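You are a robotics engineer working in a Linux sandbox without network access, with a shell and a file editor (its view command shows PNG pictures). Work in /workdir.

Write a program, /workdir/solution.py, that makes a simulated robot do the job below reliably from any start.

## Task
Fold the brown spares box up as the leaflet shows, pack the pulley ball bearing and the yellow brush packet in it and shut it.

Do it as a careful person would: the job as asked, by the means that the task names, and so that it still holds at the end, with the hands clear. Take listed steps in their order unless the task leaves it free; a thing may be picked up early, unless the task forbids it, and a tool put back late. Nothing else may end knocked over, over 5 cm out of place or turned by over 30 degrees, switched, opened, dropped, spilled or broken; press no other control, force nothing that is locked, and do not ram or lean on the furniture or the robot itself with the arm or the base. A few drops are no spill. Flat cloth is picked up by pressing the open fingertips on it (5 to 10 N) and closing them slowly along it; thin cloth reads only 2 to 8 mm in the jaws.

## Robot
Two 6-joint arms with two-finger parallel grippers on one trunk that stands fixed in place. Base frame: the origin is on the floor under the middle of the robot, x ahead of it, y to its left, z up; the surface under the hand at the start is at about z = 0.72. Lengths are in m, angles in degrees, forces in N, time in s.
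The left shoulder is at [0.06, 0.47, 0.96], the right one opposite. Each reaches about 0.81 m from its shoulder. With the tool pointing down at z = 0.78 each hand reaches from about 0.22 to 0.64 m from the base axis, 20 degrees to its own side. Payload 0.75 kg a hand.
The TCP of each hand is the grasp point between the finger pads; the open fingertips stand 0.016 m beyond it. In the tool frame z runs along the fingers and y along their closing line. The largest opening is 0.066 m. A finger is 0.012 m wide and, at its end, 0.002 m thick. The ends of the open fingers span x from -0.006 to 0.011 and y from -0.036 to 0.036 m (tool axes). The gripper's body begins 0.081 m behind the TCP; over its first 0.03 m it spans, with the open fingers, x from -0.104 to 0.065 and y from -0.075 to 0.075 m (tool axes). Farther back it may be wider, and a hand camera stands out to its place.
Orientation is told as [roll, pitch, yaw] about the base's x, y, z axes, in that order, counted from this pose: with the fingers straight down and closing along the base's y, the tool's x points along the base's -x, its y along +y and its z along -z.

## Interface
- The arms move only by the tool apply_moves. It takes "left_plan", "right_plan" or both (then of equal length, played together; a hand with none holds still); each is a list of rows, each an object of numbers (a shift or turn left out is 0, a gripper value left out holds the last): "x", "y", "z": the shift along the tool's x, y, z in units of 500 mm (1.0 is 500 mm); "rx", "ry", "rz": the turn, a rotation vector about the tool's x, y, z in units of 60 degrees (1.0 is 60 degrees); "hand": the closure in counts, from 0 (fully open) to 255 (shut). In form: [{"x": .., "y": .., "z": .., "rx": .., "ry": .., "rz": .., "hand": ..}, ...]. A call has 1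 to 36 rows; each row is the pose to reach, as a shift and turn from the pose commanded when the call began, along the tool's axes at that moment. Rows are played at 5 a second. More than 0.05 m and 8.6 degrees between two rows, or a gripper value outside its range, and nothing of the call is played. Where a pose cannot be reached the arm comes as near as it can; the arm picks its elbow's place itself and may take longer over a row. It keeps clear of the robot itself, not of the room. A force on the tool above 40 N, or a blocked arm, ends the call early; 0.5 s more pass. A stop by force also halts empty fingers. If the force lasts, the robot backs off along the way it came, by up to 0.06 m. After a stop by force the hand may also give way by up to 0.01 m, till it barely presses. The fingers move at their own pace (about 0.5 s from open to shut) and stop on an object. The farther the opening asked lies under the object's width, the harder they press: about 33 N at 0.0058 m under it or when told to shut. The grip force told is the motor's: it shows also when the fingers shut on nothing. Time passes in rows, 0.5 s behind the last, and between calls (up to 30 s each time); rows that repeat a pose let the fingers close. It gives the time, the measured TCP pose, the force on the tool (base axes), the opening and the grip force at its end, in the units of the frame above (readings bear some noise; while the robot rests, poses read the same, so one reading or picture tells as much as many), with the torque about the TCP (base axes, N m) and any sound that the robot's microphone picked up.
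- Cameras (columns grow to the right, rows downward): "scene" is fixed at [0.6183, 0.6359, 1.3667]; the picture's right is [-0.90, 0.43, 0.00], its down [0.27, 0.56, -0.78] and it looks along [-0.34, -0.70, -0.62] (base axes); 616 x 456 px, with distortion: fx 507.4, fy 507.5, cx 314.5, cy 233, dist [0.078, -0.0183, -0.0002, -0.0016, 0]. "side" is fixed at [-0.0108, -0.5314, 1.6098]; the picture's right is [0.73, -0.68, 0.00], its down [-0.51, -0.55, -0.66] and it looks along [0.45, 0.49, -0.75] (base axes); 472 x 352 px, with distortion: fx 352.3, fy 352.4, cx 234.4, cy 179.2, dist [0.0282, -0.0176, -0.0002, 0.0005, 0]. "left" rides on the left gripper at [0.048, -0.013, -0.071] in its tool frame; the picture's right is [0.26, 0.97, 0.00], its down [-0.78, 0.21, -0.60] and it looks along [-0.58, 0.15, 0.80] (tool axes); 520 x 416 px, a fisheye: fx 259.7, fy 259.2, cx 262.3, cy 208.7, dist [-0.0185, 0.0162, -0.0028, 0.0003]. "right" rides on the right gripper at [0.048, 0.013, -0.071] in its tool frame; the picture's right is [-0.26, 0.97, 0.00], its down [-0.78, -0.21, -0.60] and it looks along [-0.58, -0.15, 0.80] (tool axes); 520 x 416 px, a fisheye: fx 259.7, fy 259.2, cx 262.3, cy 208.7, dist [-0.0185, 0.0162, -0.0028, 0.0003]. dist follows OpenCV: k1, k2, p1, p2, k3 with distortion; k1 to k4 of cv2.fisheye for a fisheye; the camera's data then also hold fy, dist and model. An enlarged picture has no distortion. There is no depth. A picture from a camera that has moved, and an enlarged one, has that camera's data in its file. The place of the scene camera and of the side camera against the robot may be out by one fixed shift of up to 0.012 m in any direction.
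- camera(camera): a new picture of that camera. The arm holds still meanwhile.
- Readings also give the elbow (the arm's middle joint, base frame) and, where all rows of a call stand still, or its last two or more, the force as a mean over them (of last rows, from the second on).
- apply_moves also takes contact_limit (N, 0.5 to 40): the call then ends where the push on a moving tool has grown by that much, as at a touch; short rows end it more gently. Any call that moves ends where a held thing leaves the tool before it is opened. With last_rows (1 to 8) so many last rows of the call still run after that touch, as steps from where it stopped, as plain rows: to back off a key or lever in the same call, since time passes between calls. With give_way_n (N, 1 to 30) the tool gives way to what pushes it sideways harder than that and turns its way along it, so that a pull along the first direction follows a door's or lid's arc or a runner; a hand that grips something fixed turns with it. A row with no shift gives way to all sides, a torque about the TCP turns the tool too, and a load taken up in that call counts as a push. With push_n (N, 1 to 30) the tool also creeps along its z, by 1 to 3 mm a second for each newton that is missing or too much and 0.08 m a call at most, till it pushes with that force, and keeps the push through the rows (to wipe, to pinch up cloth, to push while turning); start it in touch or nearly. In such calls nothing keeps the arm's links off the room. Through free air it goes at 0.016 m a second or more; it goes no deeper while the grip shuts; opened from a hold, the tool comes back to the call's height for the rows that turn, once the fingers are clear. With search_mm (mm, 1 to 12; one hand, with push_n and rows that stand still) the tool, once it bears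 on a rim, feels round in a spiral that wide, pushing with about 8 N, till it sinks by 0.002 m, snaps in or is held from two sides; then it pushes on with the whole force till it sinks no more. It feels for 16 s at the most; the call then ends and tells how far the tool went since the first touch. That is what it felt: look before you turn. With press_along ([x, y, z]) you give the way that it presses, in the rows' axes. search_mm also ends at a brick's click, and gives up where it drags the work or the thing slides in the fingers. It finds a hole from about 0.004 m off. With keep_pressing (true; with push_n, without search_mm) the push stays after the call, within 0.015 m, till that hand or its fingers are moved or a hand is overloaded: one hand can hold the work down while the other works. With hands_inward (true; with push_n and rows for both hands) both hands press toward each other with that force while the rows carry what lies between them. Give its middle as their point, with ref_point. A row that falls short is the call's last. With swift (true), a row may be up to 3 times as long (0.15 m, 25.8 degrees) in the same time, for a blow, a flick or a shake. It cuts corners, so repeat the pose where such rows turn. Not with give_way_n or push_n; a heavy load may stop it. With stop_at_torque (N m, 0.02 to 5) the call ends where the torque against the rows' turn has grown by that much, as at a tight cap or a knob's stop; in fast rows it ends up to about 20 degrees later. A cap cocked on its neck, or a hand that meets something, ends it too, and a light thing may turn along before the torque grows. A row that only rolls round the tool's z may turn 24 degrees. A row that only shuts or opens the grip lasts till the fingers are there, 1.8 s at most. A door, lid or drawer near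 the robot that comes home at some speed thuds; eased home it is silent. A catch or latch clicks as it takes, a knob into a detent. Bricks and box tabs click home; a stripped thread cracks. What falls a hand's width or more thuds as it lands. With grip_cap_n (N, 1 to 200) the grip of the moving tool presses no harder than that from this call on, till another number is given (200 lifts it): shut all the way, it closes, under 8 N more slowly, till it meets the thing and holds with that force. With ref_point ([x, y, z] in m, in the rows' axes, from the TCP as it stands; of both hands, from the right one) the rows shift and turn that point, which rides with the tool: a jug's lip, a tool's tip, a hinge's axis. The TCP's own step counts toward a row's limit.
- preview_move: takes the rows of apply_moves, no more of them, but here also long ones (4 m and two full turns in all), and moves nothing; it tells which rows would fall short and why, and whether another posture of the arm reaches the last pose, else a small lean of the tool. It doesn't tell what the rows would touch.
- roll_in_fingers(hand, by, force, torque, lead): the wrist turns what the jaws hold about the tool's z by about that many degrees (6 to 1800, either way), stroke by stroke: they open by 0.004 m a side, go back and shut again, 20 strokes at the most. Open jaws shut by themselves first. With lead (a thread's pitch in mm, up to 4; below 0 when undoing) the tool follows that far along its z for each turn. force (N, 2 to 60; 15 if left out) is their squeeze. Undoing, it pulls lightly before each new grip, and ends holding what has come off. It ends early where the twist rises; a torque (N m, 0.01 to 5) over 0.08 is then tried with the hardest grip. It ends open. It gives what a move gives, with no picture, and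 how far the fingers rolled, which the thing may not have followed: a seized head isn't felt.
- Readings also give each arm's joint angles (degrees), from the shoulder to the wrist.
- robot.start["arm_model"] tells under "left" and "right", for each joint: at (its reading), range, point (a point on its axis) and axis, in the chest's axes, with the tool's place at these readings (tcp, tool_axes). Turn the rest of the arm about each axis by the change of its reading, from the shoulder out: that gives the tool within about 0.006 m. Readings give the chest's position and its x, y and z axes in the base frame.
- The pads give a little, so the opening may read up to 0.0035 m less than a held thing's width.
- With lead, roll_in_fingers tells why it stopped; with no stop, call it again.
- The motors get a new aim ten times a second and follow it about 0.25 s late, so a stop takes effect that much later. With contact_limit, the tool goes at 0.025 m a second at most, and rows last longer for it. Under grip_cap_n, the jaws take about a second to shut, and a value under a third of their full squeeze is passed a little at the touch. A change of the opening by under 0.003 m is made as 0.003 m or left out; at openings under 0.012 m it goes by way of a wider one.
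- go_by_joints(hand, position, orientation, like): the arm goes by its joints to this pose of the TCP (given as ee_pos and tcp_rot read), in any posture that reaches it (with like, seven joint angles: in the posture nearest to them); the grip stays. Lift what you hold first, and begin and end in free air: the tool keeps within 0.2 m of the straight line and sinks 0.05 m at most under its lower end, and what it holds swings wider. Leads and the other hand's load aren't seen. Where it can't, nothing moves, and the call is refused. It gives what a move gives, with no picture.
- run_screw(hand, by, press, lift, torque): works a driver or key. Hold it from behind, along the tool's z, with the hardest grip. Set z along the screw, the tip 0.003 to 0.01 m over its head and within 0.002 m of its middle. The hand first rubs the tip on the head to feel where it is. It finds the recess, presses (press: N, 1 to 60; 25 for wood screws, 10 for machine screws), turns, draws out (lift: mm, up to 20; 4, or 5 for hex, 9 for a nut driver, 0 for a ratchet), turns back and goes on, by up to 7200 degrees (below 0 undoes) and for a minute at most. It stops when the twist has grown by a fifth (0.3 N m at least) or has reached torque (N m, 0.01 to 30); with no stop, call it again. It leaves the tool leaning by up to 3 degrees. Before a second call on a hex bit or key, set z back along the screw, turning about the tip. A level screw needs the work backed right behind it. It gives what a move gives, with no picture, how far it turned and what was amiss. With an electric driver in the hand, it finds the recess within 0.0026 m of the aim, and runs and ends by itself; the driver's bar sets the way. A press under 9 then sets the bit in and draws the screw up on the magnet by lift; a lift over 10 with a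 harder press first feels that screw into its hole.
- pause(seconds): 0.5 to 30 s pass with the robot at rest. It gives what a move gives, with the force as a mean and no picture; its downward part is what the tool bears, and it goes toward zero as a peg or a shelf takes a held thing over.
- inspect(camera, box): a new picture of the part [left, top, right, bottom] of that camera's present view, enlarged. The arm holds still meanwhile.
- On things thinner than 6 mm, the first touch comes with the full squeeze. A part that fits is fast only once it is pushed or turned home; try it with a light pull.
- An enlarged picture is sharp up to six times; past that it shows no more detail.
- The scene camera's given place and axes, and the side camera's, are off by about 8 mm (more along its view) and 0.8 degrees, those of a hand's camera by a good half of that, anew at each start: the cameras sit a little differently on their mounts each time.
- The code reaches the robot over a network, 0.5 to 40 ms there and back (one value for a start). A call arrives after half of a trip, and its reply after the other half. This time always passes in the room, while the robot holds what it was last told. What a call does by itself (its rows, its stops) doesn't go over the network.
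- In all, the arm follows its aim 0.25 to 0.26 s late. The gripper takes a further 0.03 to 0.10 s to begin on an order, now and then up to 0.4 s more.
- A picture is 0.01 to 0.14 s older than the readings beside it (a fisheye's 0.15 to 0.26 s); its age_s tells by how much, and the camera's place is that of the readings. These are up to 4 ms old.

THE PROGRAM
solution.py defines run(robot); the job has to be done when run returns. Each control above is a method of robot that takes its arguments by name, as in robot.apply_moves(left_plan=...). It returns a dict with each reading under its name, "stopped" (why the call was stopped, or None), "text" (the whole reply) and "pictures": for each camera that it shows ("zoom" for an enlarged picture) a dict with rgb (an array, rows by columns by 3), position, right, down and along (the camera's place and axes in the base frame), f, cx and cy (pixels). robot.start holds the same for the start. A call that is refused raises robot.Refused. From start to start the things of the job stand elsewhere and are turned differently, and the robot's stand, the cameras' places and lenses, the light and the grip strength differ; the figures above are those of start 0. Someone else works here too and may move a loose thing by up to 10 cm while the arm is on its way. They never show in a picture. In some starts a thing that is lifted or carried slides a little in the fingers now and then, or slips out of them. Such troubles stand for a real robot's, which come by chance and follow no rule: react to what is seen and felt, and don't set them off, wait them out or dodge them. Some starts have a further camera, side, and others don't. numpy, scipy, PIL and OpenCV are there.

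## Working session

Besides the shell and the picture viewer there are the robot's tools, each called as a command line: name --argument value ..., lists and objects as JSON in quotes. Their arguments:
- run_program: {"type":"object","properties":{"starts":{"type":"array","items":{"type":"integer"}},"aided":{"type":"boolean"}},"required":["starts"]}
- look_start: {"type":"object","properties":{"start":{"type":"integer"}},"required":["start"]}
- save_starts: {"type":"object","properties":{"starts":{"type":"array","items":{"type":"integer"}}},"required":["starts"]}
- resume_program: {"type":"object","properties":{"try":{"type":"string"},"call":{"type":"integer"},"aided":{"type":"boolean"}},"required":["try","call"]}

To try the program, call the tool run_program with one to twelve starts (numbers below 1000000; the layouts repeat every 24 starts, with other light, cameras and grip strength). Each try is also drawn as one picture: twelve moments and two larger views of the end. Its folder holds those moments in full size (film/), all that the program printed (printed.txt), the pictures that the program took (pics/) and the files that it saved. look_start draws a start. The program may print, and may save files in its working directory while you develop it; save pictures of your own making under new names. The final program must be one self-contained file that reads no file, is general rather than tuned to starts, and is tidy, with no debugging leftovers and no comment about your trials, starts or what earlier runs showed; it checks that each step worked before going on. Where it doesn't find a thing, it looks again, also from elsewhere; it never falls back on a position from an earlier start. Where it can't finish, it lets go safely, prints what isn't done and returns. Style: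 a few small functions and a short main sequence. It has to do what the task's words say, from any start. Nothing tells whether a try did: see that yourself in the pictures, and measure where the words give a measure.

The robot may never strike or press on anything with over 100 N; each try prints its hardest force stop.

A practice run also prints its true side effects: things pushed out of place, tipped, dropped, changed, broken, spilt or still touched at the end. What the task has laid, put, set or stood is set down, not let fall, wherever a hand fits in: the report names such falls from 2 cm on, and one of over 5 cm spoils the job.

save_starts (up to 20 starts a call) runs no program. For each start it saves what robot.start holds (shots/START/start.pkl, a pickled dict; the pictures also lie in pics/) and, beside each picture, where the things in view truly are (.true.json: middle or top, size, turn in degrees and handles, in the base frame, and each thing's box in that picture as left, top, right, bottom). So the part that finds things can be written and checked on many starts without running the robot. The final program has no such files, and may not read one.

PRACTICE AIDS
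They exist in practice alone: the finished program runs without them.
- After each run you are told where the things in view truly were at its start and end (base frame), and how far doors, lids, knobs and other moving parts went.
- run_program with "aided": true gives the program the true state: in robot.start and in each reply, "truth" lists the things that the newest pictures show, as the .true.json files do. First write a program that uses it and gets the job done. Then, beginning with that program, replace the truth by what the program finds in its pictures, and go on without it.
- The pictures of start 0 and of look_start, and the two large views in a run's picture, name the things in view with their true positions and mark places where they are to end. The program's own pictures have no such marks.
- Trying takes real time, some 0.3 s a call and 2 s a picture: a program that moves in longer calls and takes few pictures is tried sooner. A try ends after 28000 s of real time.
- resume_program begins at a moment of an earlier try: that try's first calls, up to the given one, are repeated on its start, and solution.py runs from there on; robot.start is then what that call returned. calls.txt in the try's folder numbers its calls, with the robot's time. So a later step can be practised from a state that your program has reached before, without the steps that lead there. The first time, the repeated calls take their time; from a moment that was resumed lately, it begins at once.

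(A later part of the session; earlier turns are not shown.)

run_program --starts '[94,84,90,74,87,85,75,80,76,62,64,68]' --aided true

```text
start 94: the program ran to its end; ended at 1215 s after 603 calls; force stops 0; side effects: none; picture: runs/076_start94/film.png
truly, at the start (base frame, m): brown spares box middle [0.3, 0.051, 0.721], turned -61.0 degrees; pulley ball bearing middle [0.291, 0.235, 0.731], turned 17.0 degrees; brown spares box inside top [0.301, 0.052, 0.723], turned -61.0 degrees; yellow brush packet middle [0.45, -0.141, 0.731], turned -178.0 degrees; brown spares box right side middle [0.348, -0.038, 0.721], turned to 0.0 degrees (shut 90.0, open 0.0); brown spares box right back ear middle [0.419, 0.001, 0.721], turned to 0.0 degrees (shut 90.0, open 0.0); brown spares box right front ear middle [0.276, -0.077, 0.721], turned to -0.0 degrees (shut 90.0, open 0.0); brown spares box right lid wing middle [0.484, 0.047, 0.721], turned to 0.0 degrees (shut 90.0, open 0.0); brown spares box back wall middle [0.371, 0.09, 0.721], turned to -0.0 degrees (shut 90.0, open 0.0); brown spares box front wall middle [0.228, 0.012, 0.721], turned to -0.0 degrees (shut 90.0, open 0.0); brown spares box wall top middle [0.208, 0.001, 0.721], turned to -0.0 degrees (shut 90.0, open 0.0); brown spares box left back ear middle [0.322, 0.178, 0.721], turned to 0.0 degrees (shut 90.0, open 0.0); brown spares box left lid wing middle [0.396, 0.208, 0.721], turned to 0.0 degrees (shut 90.0, open 0.0); brown spares box lid middle [0.438, 0.126, 0.721], turned to -0.0 degrees (shut 90.0, open 0.0); brown spares box inner wall middle [0.188, -0.009, 0.721], turned to 0.0 degrees (shut 90.0, open 0.0); brown spares box left side middle [0.251, 0.14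, 0.721], turned to 0.0 degrees (shut 90.0, open 0.0)
truly, at the end (base frame, m): brown spares box middle [0.309, -0.013, 0.721], turned -15.0 degrees; pulley ball bearing middle [0.282, 0.006, 0.734], turned 105.0 degrees; brown spares box inside top [0.309, -0.011, 0.723], turned -15.0 degrees; yellow brush packet middle [0.338, -0.013, 0.734], turned -137.0 degrees; brown spares box right front ear middle [0.349, -0.084, 0.741], turned to 89.5 degrees (shut 90.0, open 0.0); brown spares box wall top middle [0.294, -0.07, 0.761], turned to 82.0 degrees (shut 90.0, open 0.0); brown spares box front wall middle [0.293, -0.073, 0.741], turned to 89.3 degrees (shut 90.0, open 0.0); leaflet middle [0.678, -0.318, 0.853], turned -94.0 degrees; brown spares box inner wall middle [0.295, -0.066, 0.742], turned to 96.9 degrees (shut 90.0, open 0.0); brown spares box lid flap middle [0.296, -0.062, 0.746], turned to 86.1 degrees (shut 90.0, open 0.0); brown spares box back wall middle [0.325, 0.048, 0.741], turned to 86.7 degrees (shut 90.0, open 0.0); brown spares box left back ear middle [0.266, 0.059, 0.741], turned to 89.4 degrees (shut 90.0, open 0.0); brown spares box left front ear middle [0.238, -0.055, 0.741], turned to 89.5 degrees (shut 90.0, open 0.0); brown spares box right side middle [0.388, -0.034, 0.741], turned to 89.5 degrees (shut 90.0, open 0.0); brown spares box right lid wing middle [0.384, -0.028, 0.746], turned to 93.3 degrees (shut 90.0, open 0.0); brown spares box right back ear middle [0.381, 0.029, 0.741], turned to 89.2 degrees (shut 90.0, open 0.0)
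truly, parts that move: brown spares box right side turns from 90 (shut) to 0 (open) degrees: 0 at the start, -0.1 to 146.5 on the way, 89.5 at the end; brown spares box right back ear turns from 90 (shut) to 0 (open) degrees: 0 at the start, -28.2 to 150.1 on the way, 89.2 at the end; brown spares box right front ear turns from 90 (shut) to 0 (open) degrees: -0 at the start, -28.2 to 150.3 on the way, 89.5 at the end; brown spares box right lid wing turns from 90 (shut) to 0 (open) degrees: 0 at the start, 0 to 158.6 on the way, 93.3 at the end; brown spares box back wall turns from 90 (shut) to 0 (open) degrees: -0 at the start, -0.2 to 90.8 on the way, 86.7 at the end; brown spares box front wall turns from 90 (shut) to 0 (open) degrees: -0 at the start, -0.2 to 90.8 on the way, 89.3 at the end; brown spares box wall top turns from 90 (shut) to 0 (open) degrees: -0 at the start, -0 to 101.9 on the way, 82 at the end; brown spares box left back ear turns from 90 (shut) to 0 (open) degrees: 0 at the start, -19.5 to 150.1 on the way, 89.4 at the end

start 84: the program ran to its end; ended at 1267 s after 617 calls; force stops 0; side effects: none; picture: runs/076_start84/film.png
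truly, at the start (base frame, m): brown spares box middle [0.279, 0.065, 0.721], turned -114.0 degrees; pulley ball bearing middle [0.357, 0.327, 0.731], turned -165.0 degrees; brown spares box inside top [0.281, 0.065, 0.723], turned -114.0 degrees; yellow brush packet middle [0.418, -0.16, 0.731], turned -3.0 degrees; brown spares box right back ear middle [0.311, -0.06, 0.721], turned to 0.0 degrees (shut 90.0, open 0.0); brown spares box right side middle [0.238, -0.027, 0.721], turned to 0.0 degrees (shut 90.0, open 0.0); brown spares box back wall middle [0.353, 0.032, 0.721], turned to -0.0 degrees (shut 90.0, open 0.0); brown spares box right lid wing middle [0.387, -0.084, 0.721], turned to 0.0 degrees (shut 90.0, open 0.0); brown spares box right front ear middle [0.163, 0.007, 0.721], turned to -0.0 degrees (shut 90.0, open 0.0); brown spares box lid middle [0.423, 0.0, 0.721], turned to -0.0 degrees (shut 90.0, open 0.0); brown spares box front wall middle [0.205, 0.099, 0.721], turned to -0.0 degrees (shut 90.0, open 0.0); brown spares box wall top middle [0.184, 0.108, 0.721], turned to -0.0 degrees (shut 90.0, open 0.0); brown spares box inner wall middle [0.164, 0.117, 0.721], turned to 0.0 degrees (shut 90.0, open 0.0); brown spares box left back ear middle [0.394, 0.124, 0.721], turned to 0.0 degrees (shut 90.0, open 0.0); brown spares box left side middle [0.321, 0.157, 0.721], turned to 0.0 degrees (shut 90.0, open 0.0); brown spares box lid flap middle [0.488, -0.029, 0.721], turned to 0.0 degrees (shut 90.0, open 0.0)
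truly, at the end (base frame, m): brown spares box middle [0.31, -0.011, 0.721], turned -12.0 degrees; pulley ball bearing middle [0.285, 0.007, 0.734], turned -75.0 degrees; brown spares box inside top [0.31, -0.009, 0.723], turned -12.0 degrees; yellow brush packet middle [0.338, -0.009, 0.734], turned 38.0 degrees; brown spares box wall top middle [0.297, -0.068, 0.761], turned to 85.1 degrees (shut 90.0, open 0.0); brown spares box right front ear middle [0.353, -0.08, 0.741], turned to 89.5 degrees (shut 90.0, open 0.0); brown spares box front wall middle [0.296, -0.071, 0.741], turned to 89.2 degrees (shut 90.0, open 0.0); brown spares box lid flap middle [0.299, -0.06, 0.75], turned to 87.7 degrees (shut 90.0, open 0.0); brown spares box inner wall middle [0.298, -0.064, 0.742], turned to 93.8 degrees (shut 90.0, open 0.0); brown spares box back wall middle [0.323, 0.051, 0.741], turned to 86.5 degrees (shut 90.0, open 0.0); brown spares box left back ear middle [0.264, 0.059, 0.741], turned to 89.2 degrees (shut 90.0, open 0.0); brown spares box left front ear middle [0.241, -0.055, 0.742], turned to 89.5 degrees (shut 90.0, open 0.0); brown spares box right back ear middle [0.38, 0.034, 0.741], turned to 89.2 degrees (shut 90.0, open 0.0); brown spares box right lid wing middle [0.384, -0.023, 0.749], turned to 97.9 degrees (shut 90.0, open 0.0); brown spares box right side middle [0.389, -0.028, 0.741], turned to 89.8 degrees (shut 90.0, open 0.0); brown spares box lid middle [0.311, -0.003, 0.763], turned to 90.9 degrees (shut 90.0, open 0.0)
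truly, parts that move: brown spares box right back ear turns from 90 (shut) to 0 (open) degrees: 0 at the start, -33.6 to 150.6 on the way, 89.2 at the end; brown spares box right side turns from 90 (shut) to 0 (open) degrees: 0 at the start, -0.1 to 147.7 on the way, 89.8 at the end; brown spares box back wall turns from 90 (shut) to 0 (open) degrees: -0 at the start, -0.2 to 90.8 on the way, 86.5 at the end; brown spares box right lid wing turns from 90 (shut) to 0 (open) degrees: 0 at the start, 0 to 165.9 on the way, 97.9 at the end; brown spares box right front ear turns from 90 (shut) to 0 (open) degrees: -0 at the start, -33.6 to 149.3 on the way, 89.5 at the end; brown spares box lid turns from 90 (shut) to 0 (open) degrees: -0 at the start, -0.2 to 90.9 on the way, 90.9 at the end; brown spares box front wall turns from 90 (shut) to 0 (open) degrees: -0 at the start, -0.2 to 91.1 on the way, 89.2 at the end; brown spares box wall top turns from 90 (shut) to 0 (open) degrees: -0 at the start, -0 to 107.3 on the way, 85.1 at the end

start 90: the program ran to its end; ended at 1276 s after 629 calls; force stops 0; side effects: none; picture: runs/076_start90/film.png
truly, at the start (base frame, m): brown spares box middle [0.429, 0.135, 0.721], turned -61.0 degrees; pulley ball bearing middle [0.359, 0.318, 0.731], turned -130.0 degrees; brown spares box inside top [0.43, 0.136, 0.723], turned -61.0 degrees; yellow brush packet middle [0.489, -0.146, 0.731], turned -177.0 degrees; brown spares box left lid wing middle [0.524, 0.292, 0.721], turned to 0.0 degrees (shut 90.0, open 0.0); brown spares box left back ear middle [0.45, 0.262, 0.721], turned to 0.0 degrees (shut 90.0, open 0.0); brown spares box lid middle [0.566, 0.212, 0.721], turned to -0.0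 degrees (shut 90.0, open 0.0); brown spares box left side middle [0.38, 0.224, 0.721], turned to 0.0 degrees (shut 90.0, open 0.0); brown spares box inner wall middle [0.318, 0.074, 0.721], turned to 0.0 degrees (shut 90.0, open 0.0); brown spares box back wall middle [0.5, 0.175, 0.721], turned to -0.0 degrees (shut 90.0, open 0.0); brown spares box right front ear middle [0.406, 0.007, 0.721], turned to -0.0 degrees (shut 90.0, open 0.0); brown spares box lid flap middle [0.629, 0.246, 0.721], turned to 0.0 degrees (shut 90.0, open 0.0); brown spares box wall top middle [0.338, 0.085, 0.721], turned to -0.0 degrees (shut 90.0, open 0.0); brown spares box front wall middle [0.358, 0.096, 0.721], turned to -0.0 degrees (shut 90.0, open 0.0); brown spares box left front ear middle [0.308, 0.184, 0.721], turned to -0.0 degrees (shut 90.0, open 0.0); brown spares box right lid wing middle [0.613, 0.133, 0.721], turned to 0.0 degrees (shut 90.0, open 0.0)
truly, at the end (base frame, m): brown spares box middle [0.308, -0.012, 0.721], turned -12.0 degrees; pulley ball bearing middle [0.282, 0.006, 0.734], turned -40.0 degrees; brown spares box inside top [0.308, -0.01, 0.723], turned -12.0 degrees; yellow brush packet middle [0.339, -0.014, 0.734], turned -90.0 degrees; brown spares box wall top middle [0.296, -0.069, 0.761], turned to 84.1 degrees (shut 90.0, open 0.0); brown spares box right front ear middle [0.352, -0.08, 0.741], turned to 89.5 degrees (shut 90.0, open 0.0); brown spares box front wall middle [0.295, -0.072, 0.741], turned to 89.2 degrees (shut 90.0, open 0.0); brown spares box lid flap middle [0.298, -0.061, 0.751], turned to 87.9 degrees (shut 90.0, open 0.0); brown spares box inner wall middle [0.297, -0.065, 0.742], turned to 94.8 degrees (shut 90.0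, open 0.0); brown spares box back wall middle [0.32, 0.05, 0.741], turned to 86.4 degrees (shut 90.0, open 0.0); brown spares box left back ear middle [0.261, 0.058, 0.741], turned to 89.1 degrees (shut 90.0, open 0.0); brown spares box left front ear middle [0.239, -0.057, 0.742], turned to 89.5 degrees (shut 90.0, open 0.0); brown spares box right back ear middle [0.378, 0.034, 0.741], turned to 89.2 degrees (shut 90.0, open 0.0); brown spares box right lid wing middle [0.384, -0.023, 0.749], turned to 90.2 degrees (shut 90.0, open 0.0); brown spares box right side middle [0.388, -0.028, 0.741], turned to 89.5 degrees (shut 90.0, open 0.0); brown spares box lid middle [0.309, -0.004, 0.763], turned to 90.6 degrees (shut 90.0, open 0.0)
truly, parts that move: brown spares box left lid wing turns from 90 (shut) to 0 (open) degrees: 0 at the start, 0 to 162.9 on the way, 95.5 at the end; brown spares box left back ear turns from 90 (shut) to 0 (open) degrees: 0 at the start, -27.5 to 149.8 on the way, 89.1 at the end; brown spares box lid turns from 90 (shut) to 0 (open) degrees: -0 at the start, -0.2 to 90.6 on the way, 90.6 at the end; brown spares box left side turns from 90 (shut) to 0 (open) degrees: 0 at the start, 0 to 145.8 on the way, 88.5 at the end; brown spares box inner wall turns from 90 (shut) to 0 (open) degrees: 0 at the start, 0 to 109 on the way, 94.8 at the end; brown spares box back wall turns from 90 (shut) to 0 (open) degrees: -0 at the start, -0.2 to 90.8 on the way, 86.4 at the end; brown spares box right front ear turns from 90 (shut) to 0 (open) degrees: -0 at the start, -35.4 to 149.8 on the way, 89.5 at the end; brown spares box lid flap turns from 90 (shut) to 0 (open) degrees: 0 at the start, 0 to 104.5 on the way, 87.9 at the end

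start 74: the program ran to its end; ended at 1267 s after 632 calls; force stops 0; side effects: none; picture: runs/076_start74/film.png
truly, at the start (base frame, m): brown spares box middle [0.382, 0.116, 0.721], turned -118.0 degrees; pulley ball bearing middle [0.453, 0.304, 0.731], turned 26.0 degrees; brown spares box inside top [0.384, 0.116, 0.723], turned -118.0 degrees; yellow brush packet middle [0.482, -0.14, 0.731], turned 180.0 degrees; brown spares box right back ear middle [0.406, -0.01, 0.721], turned to 0.0 degrees (shut 90.0, open 0.0); brown spares box right side middle [0.335, 0.027, 0.721], turned to 0.0 degrees (shut 90.0, open 0.0); brown spares box right lid wing middle [0.481, -0.039, 0.721], turned to 0.0 degrees (shut 90.0, open 0.0); brown spares box right front ear middle [0.262, 0.066, 0.721], turned to -0.0 degrees (shut 90.0, open 0.0); brown spares box back wall middle [0.454, 0.078, 0.721], turned to -0.0 degrees (shut 90.0, open 0.0); brown spares box left front ear middle [0.357, 0.244, 0.721], turned to -0.0 degrees (shut 90.0, open 0.0); brown spares box front wall middle [0.31, 0.154, 0.721], turned to -0.0 degrees (shut 90.0, open 0.0); brown spares box wall top middle [0.29, 0.165, 0.721], turned to -0.0 degrees (shut 90.0, open 0.0); brown spares box left side middle [0.43, 0.206, 0.721], turned to 0.0 degrees (shut 90.0, open 0.0); brown spares box inner wall middle [0.27, 0.176, 0.721], turned to 0.0 degrees (shut 90.0, open 0.0); brown spares box lid middle [0.521, 0.043, 0.721], turned to -0.0 degrees (shut 90.0, open 0.0); brown spares box left back ear middle [0.501, 0.168, 0.721], turned to 0.0 degrees (shut 90.0, open 0.0)
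truly, at the end (base frame, m): brown spares box middle [0.305, -0.015, 0.721], turned -15.0 degrees; pulley ball bearing middle [0.283, 0.001, 0.734], turned 106.0 degrees; brown spares box inside top [0.306, -0.013, 0.723], turned -15.0 degrees; yellow brush packet middle [0.345, -0.02, 0.734], turned 168.0 degrees; brown spares box right front ear middle [0.345, -0.086, 0.741], turned to 89.5 degrees (shut 90.0, open 0.0); brown spares box wall top middle [0.29, -0.071, 0.761], turned to 84.2 degrees (shut 90.0, open 0.0); brown spares box front wall middle [0.289, -0.075, 0.741], turned to 89.2 degrees (shut 90.0, open 0.0); brown spares box inner wall middle [0.291, -0.068, 0.742], turned to 94.7 degrees (shut 90.0, open 0.0); brown spares box lid flap middle [0.292, -0.063, 0.744], turned to 85.7 degrees (shut 90.0, open 0.0); brown spares box back wall middle [0.321, 0.046, 0.741], turned to 86.8 degrees (shut 90.0, open 0.0); brown spares box left back ear middle [0.263, 0.057, 0.741], turned to 89.4 degrees (shut 90.0, open 0.0); brown spares box right side middle [0.384, -0.036, 0.741], turned to 90.2 degrees (shut 90.0, open 0.0); brown spares box left front ear middle [0.234, -0.056, 0.741], turned to 89.5 degrees (shut 90.0, open 0.0); brown spares box right lid wing middle [0.38, -0.03, 0.746], turned to 93.1 degrees (shut 90.0, open 0.0); leaflet middle [0.707, -0.31, 0.853], turned -92.0 degrees; brown spares box right back ear middle [0.377, 0.026, 0.741], turned to 89.3 degrees (shut 90.0, open 0.0)
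truly, parts that move: brown spares box right back ear turns from 90 (shut) to 0 (open) degrees: 0 at the start, -27.9 to 151.3 on the way, 89.3 at the end; brown spares box right side turns from 90 (shut) to 0 (open) degrees: 0 at the start, -0.1 to 146.4 on the way, 90.2 at the end; brown spares box right lid wing turns from 90 (shut) to 0 (open) degrees: 0 at the start, 0 to 158.3 on the way, 93.1 at the end; brown spares box right front ear turns from 90 (shut) to 0 (open) degrees: -0 at the start, -27.9 to 149.6 on the way, 89.5 at the end; brown spares box back wall turns from 90 (shut) to 0 (open) degrees: -0 at the start, -0.2 to 90.7 on the way, 86.8 at the end; brown spares box left front ear turns from 90 (shut) to 0 (open) degrees: -0 at the start, -30.9 to 149.1 on the way, 89.5 at the end; brown spares box front wall turns from 90 (shut) to 0 (open) degrees: -0 at the start, -0.2 to 90.7 on the way, 89.2 at the end; brown spares box wall top turns from 90 (shut) to 0 (open) degrees: -0 at the start, -0 to 97.5 on the way, 84.2 at the end

start 87: the program ran to its end; ended at 1234 s after 621 calls; force stops 0; side effects: none; picture: runs/076_start87/film.png
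truly, at the start (base frame, m): brown spares box middle [0.316, -0.063, 0.721], turned -110.0 degrees; pulley ball bearing middle [0.312, 0.137, 0.731], turned -77.0 degrees; brown spares box inside top [0.317, -0.063, 0.723], turned -110.0 degrees; yellow brush packet middle [0.367, -0.257, 0.731], turned 74.0 degrees; brown spares box right lid wing middle [0.434, -0.204, 0.721], turned to 0.0 degrees (shut 90.0, open 0.0); brown spares box left side middle [0.351, 0.032, 0.721], turned to 0.0 degrees (shut 90.0, open 0.0); brown spares box right back ear middle [0.356, -0.185, 0.721], turned to 0.0 degrees (shut 90.0, open 0.0); brown spares box left front ear middle [0.274, 0.061, 0.721], turned to -0.0 degrees (shut 90.0, open 0.0); brown spares box left back ear middle [0.426, 0.004, 0.721], turned to 0.0 degrees (shut 90.0, open 0.0); brown spares box lid middle [0.463, -0.117, 0.721], turned to -0.0 degrees (shut 90.0, open 0.0); brown spares box back wall middle [0.392, -0.091, 0.721], turned to -0.0 degrees (shut 90.0, open 0.0); brown spares box right side middle [0.281, -0.158, 0.721], turned to 0.0 degrees (shut 90.0, open 0.0); brown spares box lid flap middle [0.53, -0.142, 0.721], turned to 0.0 degrees (shut 90.0, open 0.0); brown spares box front wall middle [0.24, -0.034, 0.721], turned to -0.0 degrees (shut 90.0, open 0.0); brown spares box wall top middle [0.218, -0.026, 0.721], turned to -0.0 degrees (shut 90.0, open 0.0); brown spares box inner wall middle [0.197, -0.019, 0.721], turned to 0.0 degrees (shut 90.0, open 0.0)
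truly, at the end (base frame, m): brown spares box middle [0.31, -0.011, 0.721], turned -16.0 degrees; pulley ball bearing middle [0.289, 0.008, 0.734], turned 10.0 degrees; brown spares box inside top [0.311, -0.009, 0.723], turned -16.0 degrees; yellow brush packet middle [0.344, -0.011, 0.734], turned -150.0 degrees; brown spares box right front ear middle [0.349, -0.083, 0.741], turned to 89.5 degrees (shut 90.0, open 0.0); brown spares box wall top middle [0.294, -0.067, 0.761], turned to 78.7 degrees (shut 90.0, open 0.0); brown spares box front wall middle [0.293, -0.07, 0.741], turned to 89.3 degrees (shut 90.0, open 0.0); brown spares box lid flap middle [0.297, -0.059, 0.75], turned to 87.7 degrees (shut 90.0, open 0.0); brown spares box inner wall middle [0.295, -0.064, 0.743], turned to 100.1 degrees (shut 90.0, open 0.0); brown spares box back wall middle [0.327, 0.049, 0.741], turned to 86.5 degrees (shut 90.0, open 0.0); brown spares box left back ear middle [0.269, 0.062, 0.741], turned to 89.3 degrees (shut 90.0, open 0.0); brown spares box right lid wing middle [0.384, -0.027, 0.749], turned to 95.0 degrees (shut 90.0, open 0.0); brown spares box right side middle [0.389, -0.033, 0.741], turned to 89.8 degrees (shut 90.0, open 0.0); brown spares box left front ear middle [0.239, -0.051, 0.742], turned to 89.5 degrees (shut 90.0, open 0.0); brown spares box right back ear middle [0.383, 0.029, 0.741], turned to 89.2 degrees (shut 90.0, open 0.0); leaflet middle [0.714, -0.367, 0.853], turned -91.0 degrees
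truly, parts that move: brown spares box right lid wing turns from 90 (shut) to 0 (open) degrees: 0 at the start, 0 to 161 on the way, 95 at the end; brown spares box left side turns from 90 (shut) to 0 (open) degrees: 0 at the start, -0.1 to 147.8 on the way, 88.6 at the end; brown spares box right back ear turns from 90 (shut) to 0 (open) degrees: 0 at the start, -33.4 to 152.3 on the way, 89.2 at the end; brown spares box left front ear turns from 90 (shut) to 0 (open) degrees: -0 at the start, -34 to 149.4 on the way, 89.5 at the end; brown spares box left back ear turns from 90 (shut) to 0 (open) degrees: 0 at the start, -33.9 to 150.7 on the way, 89.3 at the end; brown spares box lid turns from 90 (shut) to 0 (open) degrees: -0 at the start, -0.2 to 90.9 on the way, 90.9 at the end; brown spares box back wall turns from 90 (shut) to 0 (open) degrees: -0 at the start, -0.3 to 90.9 on the way, 86.5 at the end; brown spares box right side turns from 90 (shut) to 0 (open) degrees: 0 at the start, -0.1 to 147.7 on the way, 89.8 at the end

start 85: the program ran to its end; ended at 1150 s after 568 calls; force stops 0; side effects: none; picture: runs/076_start85/film.png
truly, at the start (base frame, m): brown spares box middle [0.357, 0.023, 0.721], turned -123.0 degrees; pulley ball bearing middle [0.479, 0.203, 0.731], turned 75.0 degrees; brown spares box inside top [0.358, 0.022, 0.723], turned -123.0 degrees; yellow brush packet middle [0.299, -0.191, 0.731], turned -38.0 degrees; brown spares box left front ear middle [0.343, 0.153, 0.721], turned to -0.0 degrees (shut 90.0, open 0.0); brown spares box left side middle [0.412, 0.108, 0.721], turned to 0.0 degrees (shut 90.0, open 0.0); brown spares box right back ear middle [0.369, -0.105, 0.721], turned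 to 0.0 degrees (shut 90.0, open 0.0); brown spares box front wall middle [0.289, 0.068, 0.721], turned to -0.0 degrees (shut 90.0, open 0.0); brown spares box wall top middle [0.27, 0.08, 0.721], turned to -0.0 degrees (shut 90.0, open 0.0); brown spares box inner wall middle [0.251, 0.093, 0.721], turned to 0.0 degrees (shut 90.0, open 0.0); brown spares box right side middle [0.301, -0.061, 0.721], turned to 0.0 degrees (shut 90.0, open 0.0); brown spares box left back ear middle [0.479, 0.064, 0.721], turned to 0.0 degrees (shut 90.0, open 0.0); brown spares box right lid wing middle [0.441, -0.141, 0.721], turned to 0.0 degrees (shut 90.0, open 0.0); brown spares box right front ear middle [0.233, -0.016, 0.721], turned to -0.0 degrees (shut 90.0, open 0.0); brown spares box back wall middle [0.425, -0.021, 0.721], turned to -0.0 degrees (shut 90.0, open 0.0); brown spares box lid middle [0.488, -0.063, 0.721], turned to -0.0 degrees (shut 90.0, open 0.0)
truly, at the end (base frame, m): brown spares box middle [0.31, -0.013, 0.721], turned -14.0 degrees; pulley ball bearing middle [0.28, 0.003, 0.734], turned 163.0 degrees; brown spares box inside top [0.31, -0.012, 0.723], turned -14.0 degrees; yellow brush packet middle [0.34, -0.013, 0.734], turned 52.0 degrees; brown spares box right front ear middle [0.351, -0.084, 0.741], turned to 89.5 degrees (shut 90.0, open 0.0); brown spares box wall top middle [0.295, -0.07, 0.761], turned to 82.7 degrees (shut 90.0, open 0.0); brown spares box front wall middle [0.294, -0.073, 0.741], turned to 89.3 degrees (shut 90.0, open 0.0); brown spares box inner wall middle [0.296, -0.066, 0.742], turned to 96.2 degrees (shut 90.0, open 0.0); brown spares box lid flap middle [0.297, -0.062, 0.745], turned to 85.9 degrees (shut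 90.0, open 0.0); brown spares box back wall middle [0.325, 0.048, 0.741], turned to 86.8 degrees (shut 90.0, open 0.0); brown spares box left back ear middle [0.266, 0.058, 0.741], turned to 89.4 degrees (shut 90.0, open 0.0); brown spares box right side middle [0.389, -0.033, 0.741], turned to 89.9 degrees (shut 90.0, open 0.0); brown spares box right lid wing middle [0.385, -0.028, 0.746], turned to 91.7 degrees (shut 90.0, open 0.0); brown spares box left front ear middle [0.239, -0.055, 0.741], turned to 89.5 degrees (shut 90.0, open 0.0); brown spares box lid middle [0.311, -0.006, 0.76], turned to 93.3 degrees (shut 90.0, open 0.0); leaflet middle [0.742, -0.373, 0.853], turned -95.0 degrees
truly, parts that move: brown spares box left front ear turns from 90 (shut) to 0 (open) degrees: -0 at the start, -27.9 to 149.7 on the way, 89.5 at the end; brown spares box left side turns from 90 (shut) to 0 (open) degrees: 0 at the start, 0 to 146.4 on the way, 89 at the end; brown spares box right back ear turns from 90 (shut) to 0 (open) degrees: 0 at the start, -28.2 to 151.1 on the way, 89.3 at the end; brown spares box front wall turns from 90 (shut) to 0 (open) degrees: -0 at the start, -0.2 to 90.6 on the way, 89.3 at the end; brown spares box wall top turns from 90 (shut) to 0 (open) degrees: -0 at the start, -0 to 97.5 on the way, 82.7 at the end; brown spares box inner wall turns from 90 (shut) to 0 (open) degrees: 0 at the start, 0 to 114.1 on the way, 96.2 at the end; brown spares box right side turns from 90 (shut) to 0 (open) degrees: 0 at the start, -0.1 to 146.5 on the way, 89.9 at the end; brown spares box left back ear turns from 90 (shut) to 0 (open) degrees: 0 at the start, -27.9 to 150 on the way, 89.4 at the end

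start 75: the program ran to its end; ended at 1237 s after 610 calls; force stops 0; side effects: none; picture: runs/076_start75/film.png
truly, at the start (base frame, m): brown spares box middle [0.324, -0.033, 0.721], turned -92.0 degrees; pulley ball bearing middle [0.393, 0.183, 0.731], turned 169.0 degrees; brown spares box inside top [0.325, -0.033, 0.723], turned -92.0 degrees; yellow brush packet middle [0.416, -0.233, 0.731], turned -55.0 degrees; leaflet middle [0.635, -0.406, 0.853], turned -93.0 degrees; brown spares box left side middle [0.327, 0.068, 0.721], turned to 0.0 degrees (shut 90.0, open 0.0); brown spares box right back ear middle [0.401, -0.136, 0.721], turned to 0.0 degrees (shut 90.0, open 0.0); brown spares box left back ear middle [0.407, 0.065, 0.721], turned to 0.0 degrees (shut 90.0, open 0.0); brown spares box left front ear middle [0.244, 0.071, 0.721], turned to -0.0 degrees (shut 90.0, open 0.0); brown spares box right lid wing middle [0.48, -0.129, 0.721], turned to 0.0 degrees (shut 90.0, open 0.0); brown spares box right side middle [0.32, -0.134, 0.721], turned to 0.0 degrees (shut 90.0, open 0.0); brown spares box left lid wing middle [0.486, 0.053, 0.721], turned to 0.0 degrees (shut 90.0, open 0.0); brown spares box front wall middle [0.242, -0.03, 0.721], turned to -0.0 degrees (shut 90.0, open 0.0); brown spares box back wall middle [0.405, -0.035, 0.721], turned to -0.0 degrees (shut 90.0, open 0.0); brown spares box wall top middle [0.219, -0.03, 0.721], turned to -0.0 degrees (shut 90.0, open 0.0); brown spares box inner wall middle [0.197, -0.029, 0.721], turned to -0.0 degrees (shut 90.0, open 0.0)
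truly, at the end (base frame, m): brown spares box middle [0.304, -0.006, 0.721], turned -15.0 degrees; pulley ball bearing middle [0.282, 0.011, 0.734], turned -105.0 degrees; brown spares box inside top [0.304, -0.005, 0.723], turned -15.0 degrees; yellow brush packet middle [0.338, -0.009, 0.734], turned 32.0 degrees; leaflet middle [0.635, -0.406, 0.853], turned -93.0 degrees; brown spares box right front ear middle [0.344, -0.078, 0.741], turned to 89.5 degrees (shut 90.0, open 0.0); brown spares box wall top middle [0.288, -0.063, 0.761], turned to 83.3 degrees (shut 90.0, open 0.0); brown spares box front wall middle [0.287, -0.066, 0.741], turned to 89.2 degrees (shut 90.0, open 0.0); brown spares box inner wall middle [0.289, -0.059, 0.742], turned to 95.6 degrees (shut 90.0, open 0.0); brown spares box lid flap middle [0.291, -0.055, 0.744], turned to 85.7 degrees (shut 90.0, open 0.0); brown spares box back wall middle [0.321, 0.054, 0.741], turned to 86.8 degrees (shut 90.0, open 0.0); brown spares box left back ear middle [0.262, 0.066, 0.741], turned to 89.4 degrees (shut 90.0, open 0.0); brown spares box right back ear middle [0.377, 0.034, 0.741], turned to 89.3 degrees (shut 90.0, open 0.0); brown spares box right side middle [0.383, -0.028, 0.741], turned to 89.0 degrees (shut 90.0, open 0.0); brown spares box right lid wing middle [0.378, -0.022, 0.746], turned to 94.0 degrees (shut 90.0, open 0.0); brown spares box left front ear middle [0.233, -0.047, 0.741], turned to 89.5 degrees (shut 90.0, open 0.0)
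truly, parts that move: brown spares box left side turns from 90 (shut) to 0 (open) degrees: 0 at the start, -0.1 to 146.6 on the way, 88.5 at the end; brown spares box right back ear turns from 90 (shut) to 0 (open) degrees: 0 at the start, -27.9 to 151.7 on the way, 89.3 at the end; brown spares box left back ear turns from 90 (shut) to 0 (open) degrees: 0 at the start, -28.6 to 149.9 on the way, 89.4 at the end; brown spares box left front ear turns from 90 (shut) to 0 (open) degrees: -0 at the start, -28.6 to 149.4 on the way, 89.5 at the end; brown spares box right lid wing turns from 90 (shut) to 0 (open) degrees: 0 at the start, 0 to 159.8 on the way, 94 at the end; brown spares box right side turns from 90 (shut) to 0 (open) degrees: 0 at the start, -0.1 to 145.9 on the way, 89 at the end; brown spares box left lid wing turns from 90 (shut) to 0 (open) degrees: 0 at the start, 0 to 163.9 on the way, 96.4 at the end; brown spares box front wall turns from 90 (shut) to 0 (open) degrees: -0 at the start, -0.4 to 90.8 on the way, 89.2 at the end

start 80: the program ran to its end; ended at 1166 s after 569 calls; force stops 0; side effects: none; picture: runs/076_start80/film.png
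truly, at the start (base frame, m): brown spares box middle [0.334, -0.076, 0.721], turned -83.0 degrees; pulley ball bearing middle [0.406, 0.209, 0.731], turned -98.0 degrees; brown spares box inside top [0.336, -0.076, 0.723], turned -83.0 degrees; yellow brush packet middle [0.423, -0.239, 0.731], turned -47.0 degrees; leaflet middle [0.641, -0.42, 0.853], turned -94.0 degrees; brown spares box right back ear middle [0.426, -0.167, 0.721], turned to 0.0 degrees (shut 90.0, open 0.0); brown spares box right lid wing middle [0.503, -0.148, 0.721], turned to 0.0 degrees (shut 90.0, open 0.0); brown spares box right side middle [0.346, -0.177, 0.721], turned to 0.0 degrees (shut 90.0, open 0.0); brown spares box left side middle [0.322, 0.024, 0.721], turned to 0.0 degrees (shut 90.0, open 0.0); brown spares box left back ear middle [0.402, 0.033, 0.721], turned to 0.0 degrees (shut 90.0, open 0.0); brown spares box left front ear middle [0.24, 0.014, 0.721], turned to -0.0 degrees (shut 90.0, open 0.0); brown spares box right front ear middle [0.264, -0.186, 0.721], turned to -0.0 degrees (shut 90.0, open 0.0); brown spares box left lid wing middle [0.482, 0.033, 0.721], turned to 0.0 degrees (shut 90.0, open 0.0); brown spares box back wall middle [0.415, -0.067, 0.721], turned to -0.0 degrees (shut 90.0, open 0.0); brown spares box lid middle [0.49, -0.058, 0.721], turned to -0.0 degrees (shut 90.0, open 0.0); brown spares box lid flap middle [0.561, -0.05, 0.721], turned to 0.0 degrees (shut 90.0, open 0.0)
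truly, at the end (base frame, m): brown spares box middle [0.31, -0.005, 0.721], turned -13.0 degrees; pulley ball bearing middle [0.286, 0.01, 0.734], turned -8.0 degrees; brown spares box inside top [0.31, -0.004, 0.723], turned -13.0 degrees; yellow brush packet middle [0.339, -0.005, 0.734], turned 42.0 degrees; leaflet middle [0.641, -0.42, 0.853], turned -94.0 degrees; brown spares box right front ear middle [0.352, -0.076, 0.741], turned to 89.5 degrees (shut 90.0, open 0.0); brown spares box wall top middle [0.296, -0.062, 0.761], turned to 82.7 degrees (shut 90.0, open 0.0); brown spares box front wall middle [0.295, -0.066, 0.741], turned to 89.3 degrees (shut 90.0, open 0.0); brown spares box inner wall middle [0.297, -0.059, 0.742], turned to 96.2 degrees (shut 90.0, open 0.0); brown spares box lid flap middle [0.298, -0.054, 0.747], turned to 86.5 degrees (shut 90.0, open 0.0); brown spares box back wall middle [0.324, 0.056, 0.741], turned to 86.7 degrees (shut 90.0, open 0.0); brown spares box left back ear middle [0.265, 0.065, 0.741], turned to 89.3 degrees (shut 90.0, open 0.0); brown spares box left front ear middle [0.24, -0.049, 0.741], turned to 89.5 degrees (shut 90.0, open 0.0); brown spares box right back ear middle [0.381, 0.038, 0.741], turned to 89.2 degrees (shut 90.0, open 0.0); brown spares box right side middle [0.389, -0.024, 0.741], turned to 89.4 degrees (shut 90.0, open 0.0); brown spares box right lid wing middle [0.385, -0.019, 0.747], turned to 94.2 degrees (shut 90.0, open 0.0)
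truly, parts that move: brown spares box right back ear turns from 90 (shut) to 0 (open) degrees: 0 at the start, -41.2 to 150.1 on the way, 89.2 at the end; brown spares box right lid wing turns from 90 (shut) to 0 (open) degrees: 0 at the start, 0 to 160.4 on the way, 94.2 at the end; brown spares box right side turns from 90 (shut) to 0 (open) degrees: 0 at the start, -0.1 to 149.5 on the way, 89.4 at the end; brown spares box left side turns from 90 (shut) to 0 (open) degrees: 0 at the start, -0.1 to 145.3 on the way, 88.8 at the end; brown spares box left back ear turns from 90 (shut) to 0 (open) degrees: 0 at the start, -26.1 to 150.3 on the way, 89.3 at the end; brown spares box left front ear turns from 90 (shut) to 0 (open) degrees: -0 at the start, -26.1 to 149.4 on the way, 89.5 at the end; brown spares box right front ear turns from 90 (shut) to 0 (open) degrees: -0 at the start, -41.3 to 151 on the way, 89.5 at the end; brown spares box left lid wing turns from 90 (shut) to 0 (open) degrees: 0 at the start, 0 to 159.4 on the way, 93.7 at the end

start 76: the program ran to its end; ended at 912 s after 479 calls; force stops 1, the hardest at 40 N; side effects: none; picture: runs/076_start76/film.png
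truly, at the start (base frame, m): brown spares box middle [0.358, 0.149, 0.721], turned -62.0 degrees; pulley ball bearing middle [0.574, 0.334, 0.731], turned 160.0 degrees; brown spares box inside top [0.36, 0.15, 0.723], turned -62.0 degrees; yellow brush packet middle [0.333, -0.031, 0.731], turned 5.0 degrees; brown spares box right front ear middle [0.332, 0.022, 0.721], turned to -0.0 degrees (shut 90.0, open 0.0); brown spares box left lid wing middle [0.457, 0.304, 0.721], turned to 0.0 degrees (shut 90.0, open 0.0); brown spares box right side middle [0.405, 0.06, 0.721], turned to 0.0 degrees (shut 90.0, open 0.0); brown spares box left back ear middle [0.383, 0.276, 0.721], turned to 0.0 degrees (shut 90.0, open 0.0); brown spares box front wall middle [0.286, 0.112, 0.721], turned to -0.0 degrees (shut 90.0, open 0.0); brown spares box wall top middle [0.266, 0.101, 0.721], turned to -0.0 degrees (shut 90.0, open 0.0); brown spares box inner wall middle [0.246, 0.091, 0.721], turned to -0.0 degrees (shut 90.0, open 0.0); brown spares box left side middle [0.311, 0.239, 0.721], turned to 0.0 degrees (shut 90.0, open 0.0); brown spares box lid middle [0.497, 0.223, 0.721], turned to -0.0 degrees (shut 90.0, open 0.0); brown spares box right back ear middle [0.476, 0.098, 0.721], turned to 0.0 degrees (shut 90.0, open 0.0); brown spares box back wall middle [0.43, 0.187, 0.721], turned to -0.0 degrees (shut 90.0, open 0.0); brown spares box lid flap middle [0.561, 0.256, 0.721], turned to 0.0 degrees (shut 90.0, open 0.0)
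truly, at the end (base frame, m): brown spares box middle [0.341, 0.009, 0.721], turned 0.0 degrees; pulley ball bearing middle [0.555, 0.431, 0.731], turned 160.0 degrees; brown spares box inside top [0.341, 0.011, 0.723], turned 0.0 degrees; yellow brush packet middle [0.302, -0.285, 0.731], turned 6.0 degrees; brown spares box lid flap middle [0.342, 0.238, 0.722], turned to -0.1 degrees (shut 90.0, open 0.0); brown spares box lid middle [0.342, 0.167, 0.722], turned to -0.2 degrees (shut 90.0, open 0.0); brown spares box right lid wing middle [0.433, 0.169, 0.722], turned to 0.3 degrees (shut 90.0, open 0.0); brown spares box left lid wing middle [0.25, 0.169, 0.722], turned to 0.0 degrees (shut 90.0, open 0.0); brown spares box back wall middle [0.341, 0.091, 0.722], turned to 0.2 degrees (shut 90.0, open 0.0); brown spares box right back ear middle [0.401, 0.069, 0.741], turned to 86.2 degrees (shut 90.0, open 0.0); brown spares box left back ear middle [0.281, 0.07, 0.741], turned to 84.9 degrees (shut 90.0, open 0.0); brown spares box wall top middle [0.341, -0.049, 0.761], turned to 81.5 degrees (shut 90.0, open 0.0); brown spares box front wall middle [0.341, -0.053, 0.741], turned to 89.3 degrees (shut 90.0, open 0.0); brown spares box inner wall middle [0.341, -0.045, 0.742], turned to 97.3 degrees (shut 90.0, open 0.0); brown spares box right front ear middle [0.399, -0.049, 0.742], turned to 89.5 degrees (shut 90.0, open 0.0); brown spares box left front ear middle [0.283, -0.049, 0.742], turned to 89.5 degrees (shut 90.0, open 0.0)
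truly, parts that move: brown spares box right front ear turns from 90 (shut) to 0 (open) degrees: -0 at the start, -28.3 to 150.3 on the way, 89.5 at the end; brown spares box left lid wing turns from 90 (shut) to 0 (open) degrees: 0 at the start, 0 to 0 on the way, 0 at the end; brown spares box right side turns from 90 (shut) to 0 (open) degrees: 0 at the start, -0.1 to 146.5 on the way, 88.3 at the end; brown spares box left back ear turns from 90 (shut) to 0 (open) degrees: 0 at the start, -25.9 to 150 on the way, 84.9 at the end; brown spares box front wall turns from 90 (shut) to 0 (open) degrees: -0 at the start, -0.4 to 90.7 on the way, 89.3 at the end; brown spares box wall top turns from 90 (shut) to 0 (open) degrees: -0 at the start, -0 to 99.3 on the way, 81.5 at the end; brown spares box inner wall turns from 90 (shut) to 0 (open) degrees: -0 at the start, -0 to 108.4 on the way, 97.3 at the end; brown spares box left side turns from 90 (shut) to 0 (open) degrees: 0 at the start, -0.1 to 145.2 on the way, 88.3 at the end

start 62: the program ran to its end; ended at 1188 s after 585 calls; force stops 0; side effects: none; picture: runs/076_start62/film.png
truly, at the start (base frame, m): brown spares box middle [0.354, -0.036, 0.721], turned -110.0 degrees; pulley ball bearing middle [0.239, 0.162, 0.731], turned 176.0 degrees; brown spares box inside top [0.356, -0.036, 0.723], turned -110.0 degrees; yellow brush packet middle [0.413, -0.212, 0.731], turned 42.0 degrees; brown spares box right back ear middle [0.396, -0.158, 0.721], turned to 0.0 degrees (shut 90.0, open 0.0); brown spares box left side middle [0.388, 0.06, 0.721], turned to 0.0 degrees (shut 90.0, open 0.0); brown spares box right lid wing middle [0.474, -0.175, 0.721], turned to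 0.0 degrees (shut 90.0, open 0.0); brown spares box left front ear middle [0.31, 0.087, 0.721], turned to -0.0 degrees (shut 90.0, open 0.0); brown spares box right side middle [0.32, -0.131, 0.721], turned to 0.0 degrees (shut 90.0, open 0.0); brown spares box left back ear middle [0.464, 0.032, 0.721], turned to 0.0 degrees (shut 90.0, open 0.0); brown spares box back wall middle [0.431, -0.063, 0.721], turned to -0.0 degrees (shut 90.0, open 0.0); brown spares box lid middle [0.502, -0.088, 0.721], turned to -0.0 degrees (shut 90.0, open 0.0); brown spares box front wall middle [0.278, -0.008, 0.721], turned to -0.0 degrees (shut 90.0, open 0.0); brown spares box wall top middle [0.256, -0.001, 0.721], turned to -0.0 degrees (shut 90.0, open 0.0); brown spares box right front ear middle [0.243, -0.103, 0.721], turned to -0.0 degrees (shut 90.0, open 0.0); brown spares box inner wall middle [0.235, 0.007, 0.721], turned to 0.0 degrees (shut 90.0, open 0.0)
truly, at the end (base frame, m): brown spares box middle [0.309, -0.01, 0.721], turned -13.0 degrees; pulley ball bearing middle [0.284, 0.003, 0.734], turned -95.0 degrees; brown spares box inside top [0.309, -0.008, 0.723], turned -13.0 degrees; yellow brush packet middle [0.34, -0.008, 0.734], turned -179.0 degrees; brown spares box wall top middle [0.296, -0.067, 0.761], turned to 82.9 degrees (shut 90.0, open 0.0); brown spares box right front ear middle [0.352, -0.079, 0.741], turned to 89.5 degrees (shut 90.0, open 0.0); brown spares box front wall middle [0.295, -0.07, 0.741], turned to 89.2 degrees (shut 90.0, open 0.0); brown spares box inner wall middle [0.297, -0.063, 0.742], turned to 96.0 degrees (shut 90.0, open 0.0); brown spares box lid flap middle [0.298, -0.059, 0.744], turned to 85.5 degrees (shut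 90.0, open 0.0); brown spares box back wall middle [0.323, 0.051, 0.741], turned to 86.8 degrees (shut 90.0, open 0.0); brown spares box left back ear middle [0.264, 0.06, 0.741], turned to 89.4 degrees (shut 90.0, open 0.0); brown spares box left front ear middle [0.24, -0.054, 0.741], turned to 89.5 degrees (shut 90.0, open 0.0); leaflet middle [0.697, -0.347, 0.853], turned -106.0 degrees; brown spares box right back ear middle [0.38, 0.034, 0.741], turned to 89.2 degrees (shut 90.0, open 0.0); brown spares box right side middle [0.388, -0.028, 0.741], turned to 89.4 degrees (shut 90.0, open 0.0); brown spares box right lid wing middle [0.384, -0.022, 0.746], turned to 92.5 degrees (shut 90.0, open 0.0)
truly, parts that move: brown spares box right back ear turns from 90 (shut) to 0 (open) degrees: 0 at the start, -26.8 to 150.1 on the way, 89.2 at the end; brown spares box left side turns from 90 (shut) to 0 (open) degrees: 0 at the start, 0 to 145.4 on the way, 89.1 at the end; brown spares box right lid wing turns from 90 (shut) to 0 (open) degrees: 0 at the start, 0 to 157.3 on the way, 92.5 at the end; brown spares box left front ear turns from 90 (shut) to 0 (open) degrees: -0 at the start, -26.4 to 150.2 on the way, 89.5 at the end; brown spares box right side turns from 90 (shut) to 0 (open) degrees: 0 at the start, -0.1 to 145.5 on the way, 89.4 at the end; brown spares box left back ear turns from 90 (shut) to 0 (open) degrees: 0 at the start, -26.3 to 150.5 on the way, 89.4 at the end; brown spares box back wall turns from 90 (shut) to 0 (open) degrees: -0 at the start, -0.2 to 90.8 on the way, 86.8 at the end; brown spares box lid turns from 90 (shut) to 0 (open) degrees: -0 at the start, -0.2 to 93.7 on the way, 93.7 at the end

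start 64: the program ran to its end; ended at 1147 s after 565 calls; force stops 0; side effects: none; picture: runs/076_start64/film.png
truly, at the start (base frame, m): brown spares box middle [0.357, 0.027, 0.721], turned -75.0 degrees; pulley ball bearing middle [0.447, 0.229, 0.731], turned 38.0 degrees; brown spares box inside top [0.359, 0.028, 0.723], turned -75.0 degrees; yellow brush packet middle [0.342, -0.221, 0.731], turned 172.0 degrees; brown spares box right front ear middle [0.304, -0.091, 0.721], turned to -0.0 degrees (shut 90.0, open 0.0); brown spares box right side middle [0.383, -0.07, 0.721], turned to 0.0 degrees (shut 90.0, open 0.0); brown spares box left back ear middle [0.409, 0.146, 0.721], turned to 0.0 degrees (shut 90.0, open 0.0); brown spares box front wall middle [0.279, 0.006, 0.721], turned to -0.0 degrees (shut 90.0, open 0.0); brown spares box left side middle [0.331, 0.125, 0.721], turned to 0.0 degrees (shut 90.0, open 0.0); brown spares box left lid wing middle [0.488, 0.157, 0.721], turned to 0.0 degrees (shut 90.0, open 0.0); brown spares box right back ear middle [0.461, -0.049, 0.721], turned to 0.0 degrees (shut 90.0, open 0.0); brown spares box wall top middle [0.256, 0.001, 0.721], turned to -0.0 degrees (shut 90.0, open 0.0); brown spares box inner wall middle [0.235, -0.005, 0.721], turned to 0.0 degrees (shut 90.0, open 0.0); brown spares box back wall middle [0.436, 0.049, 0.721], turned to -0.0 degrees (shut 90.0, open 0.0); brown spares box left front ear middle [0.251, 0.104, 0.721], turned to -0.0 degrees (shut 90.0, open 0.0); brown spares box lid middle [0.509, 0.068, 0.721], turned to -0.0 degrees (shut 90.0, open 0.0)
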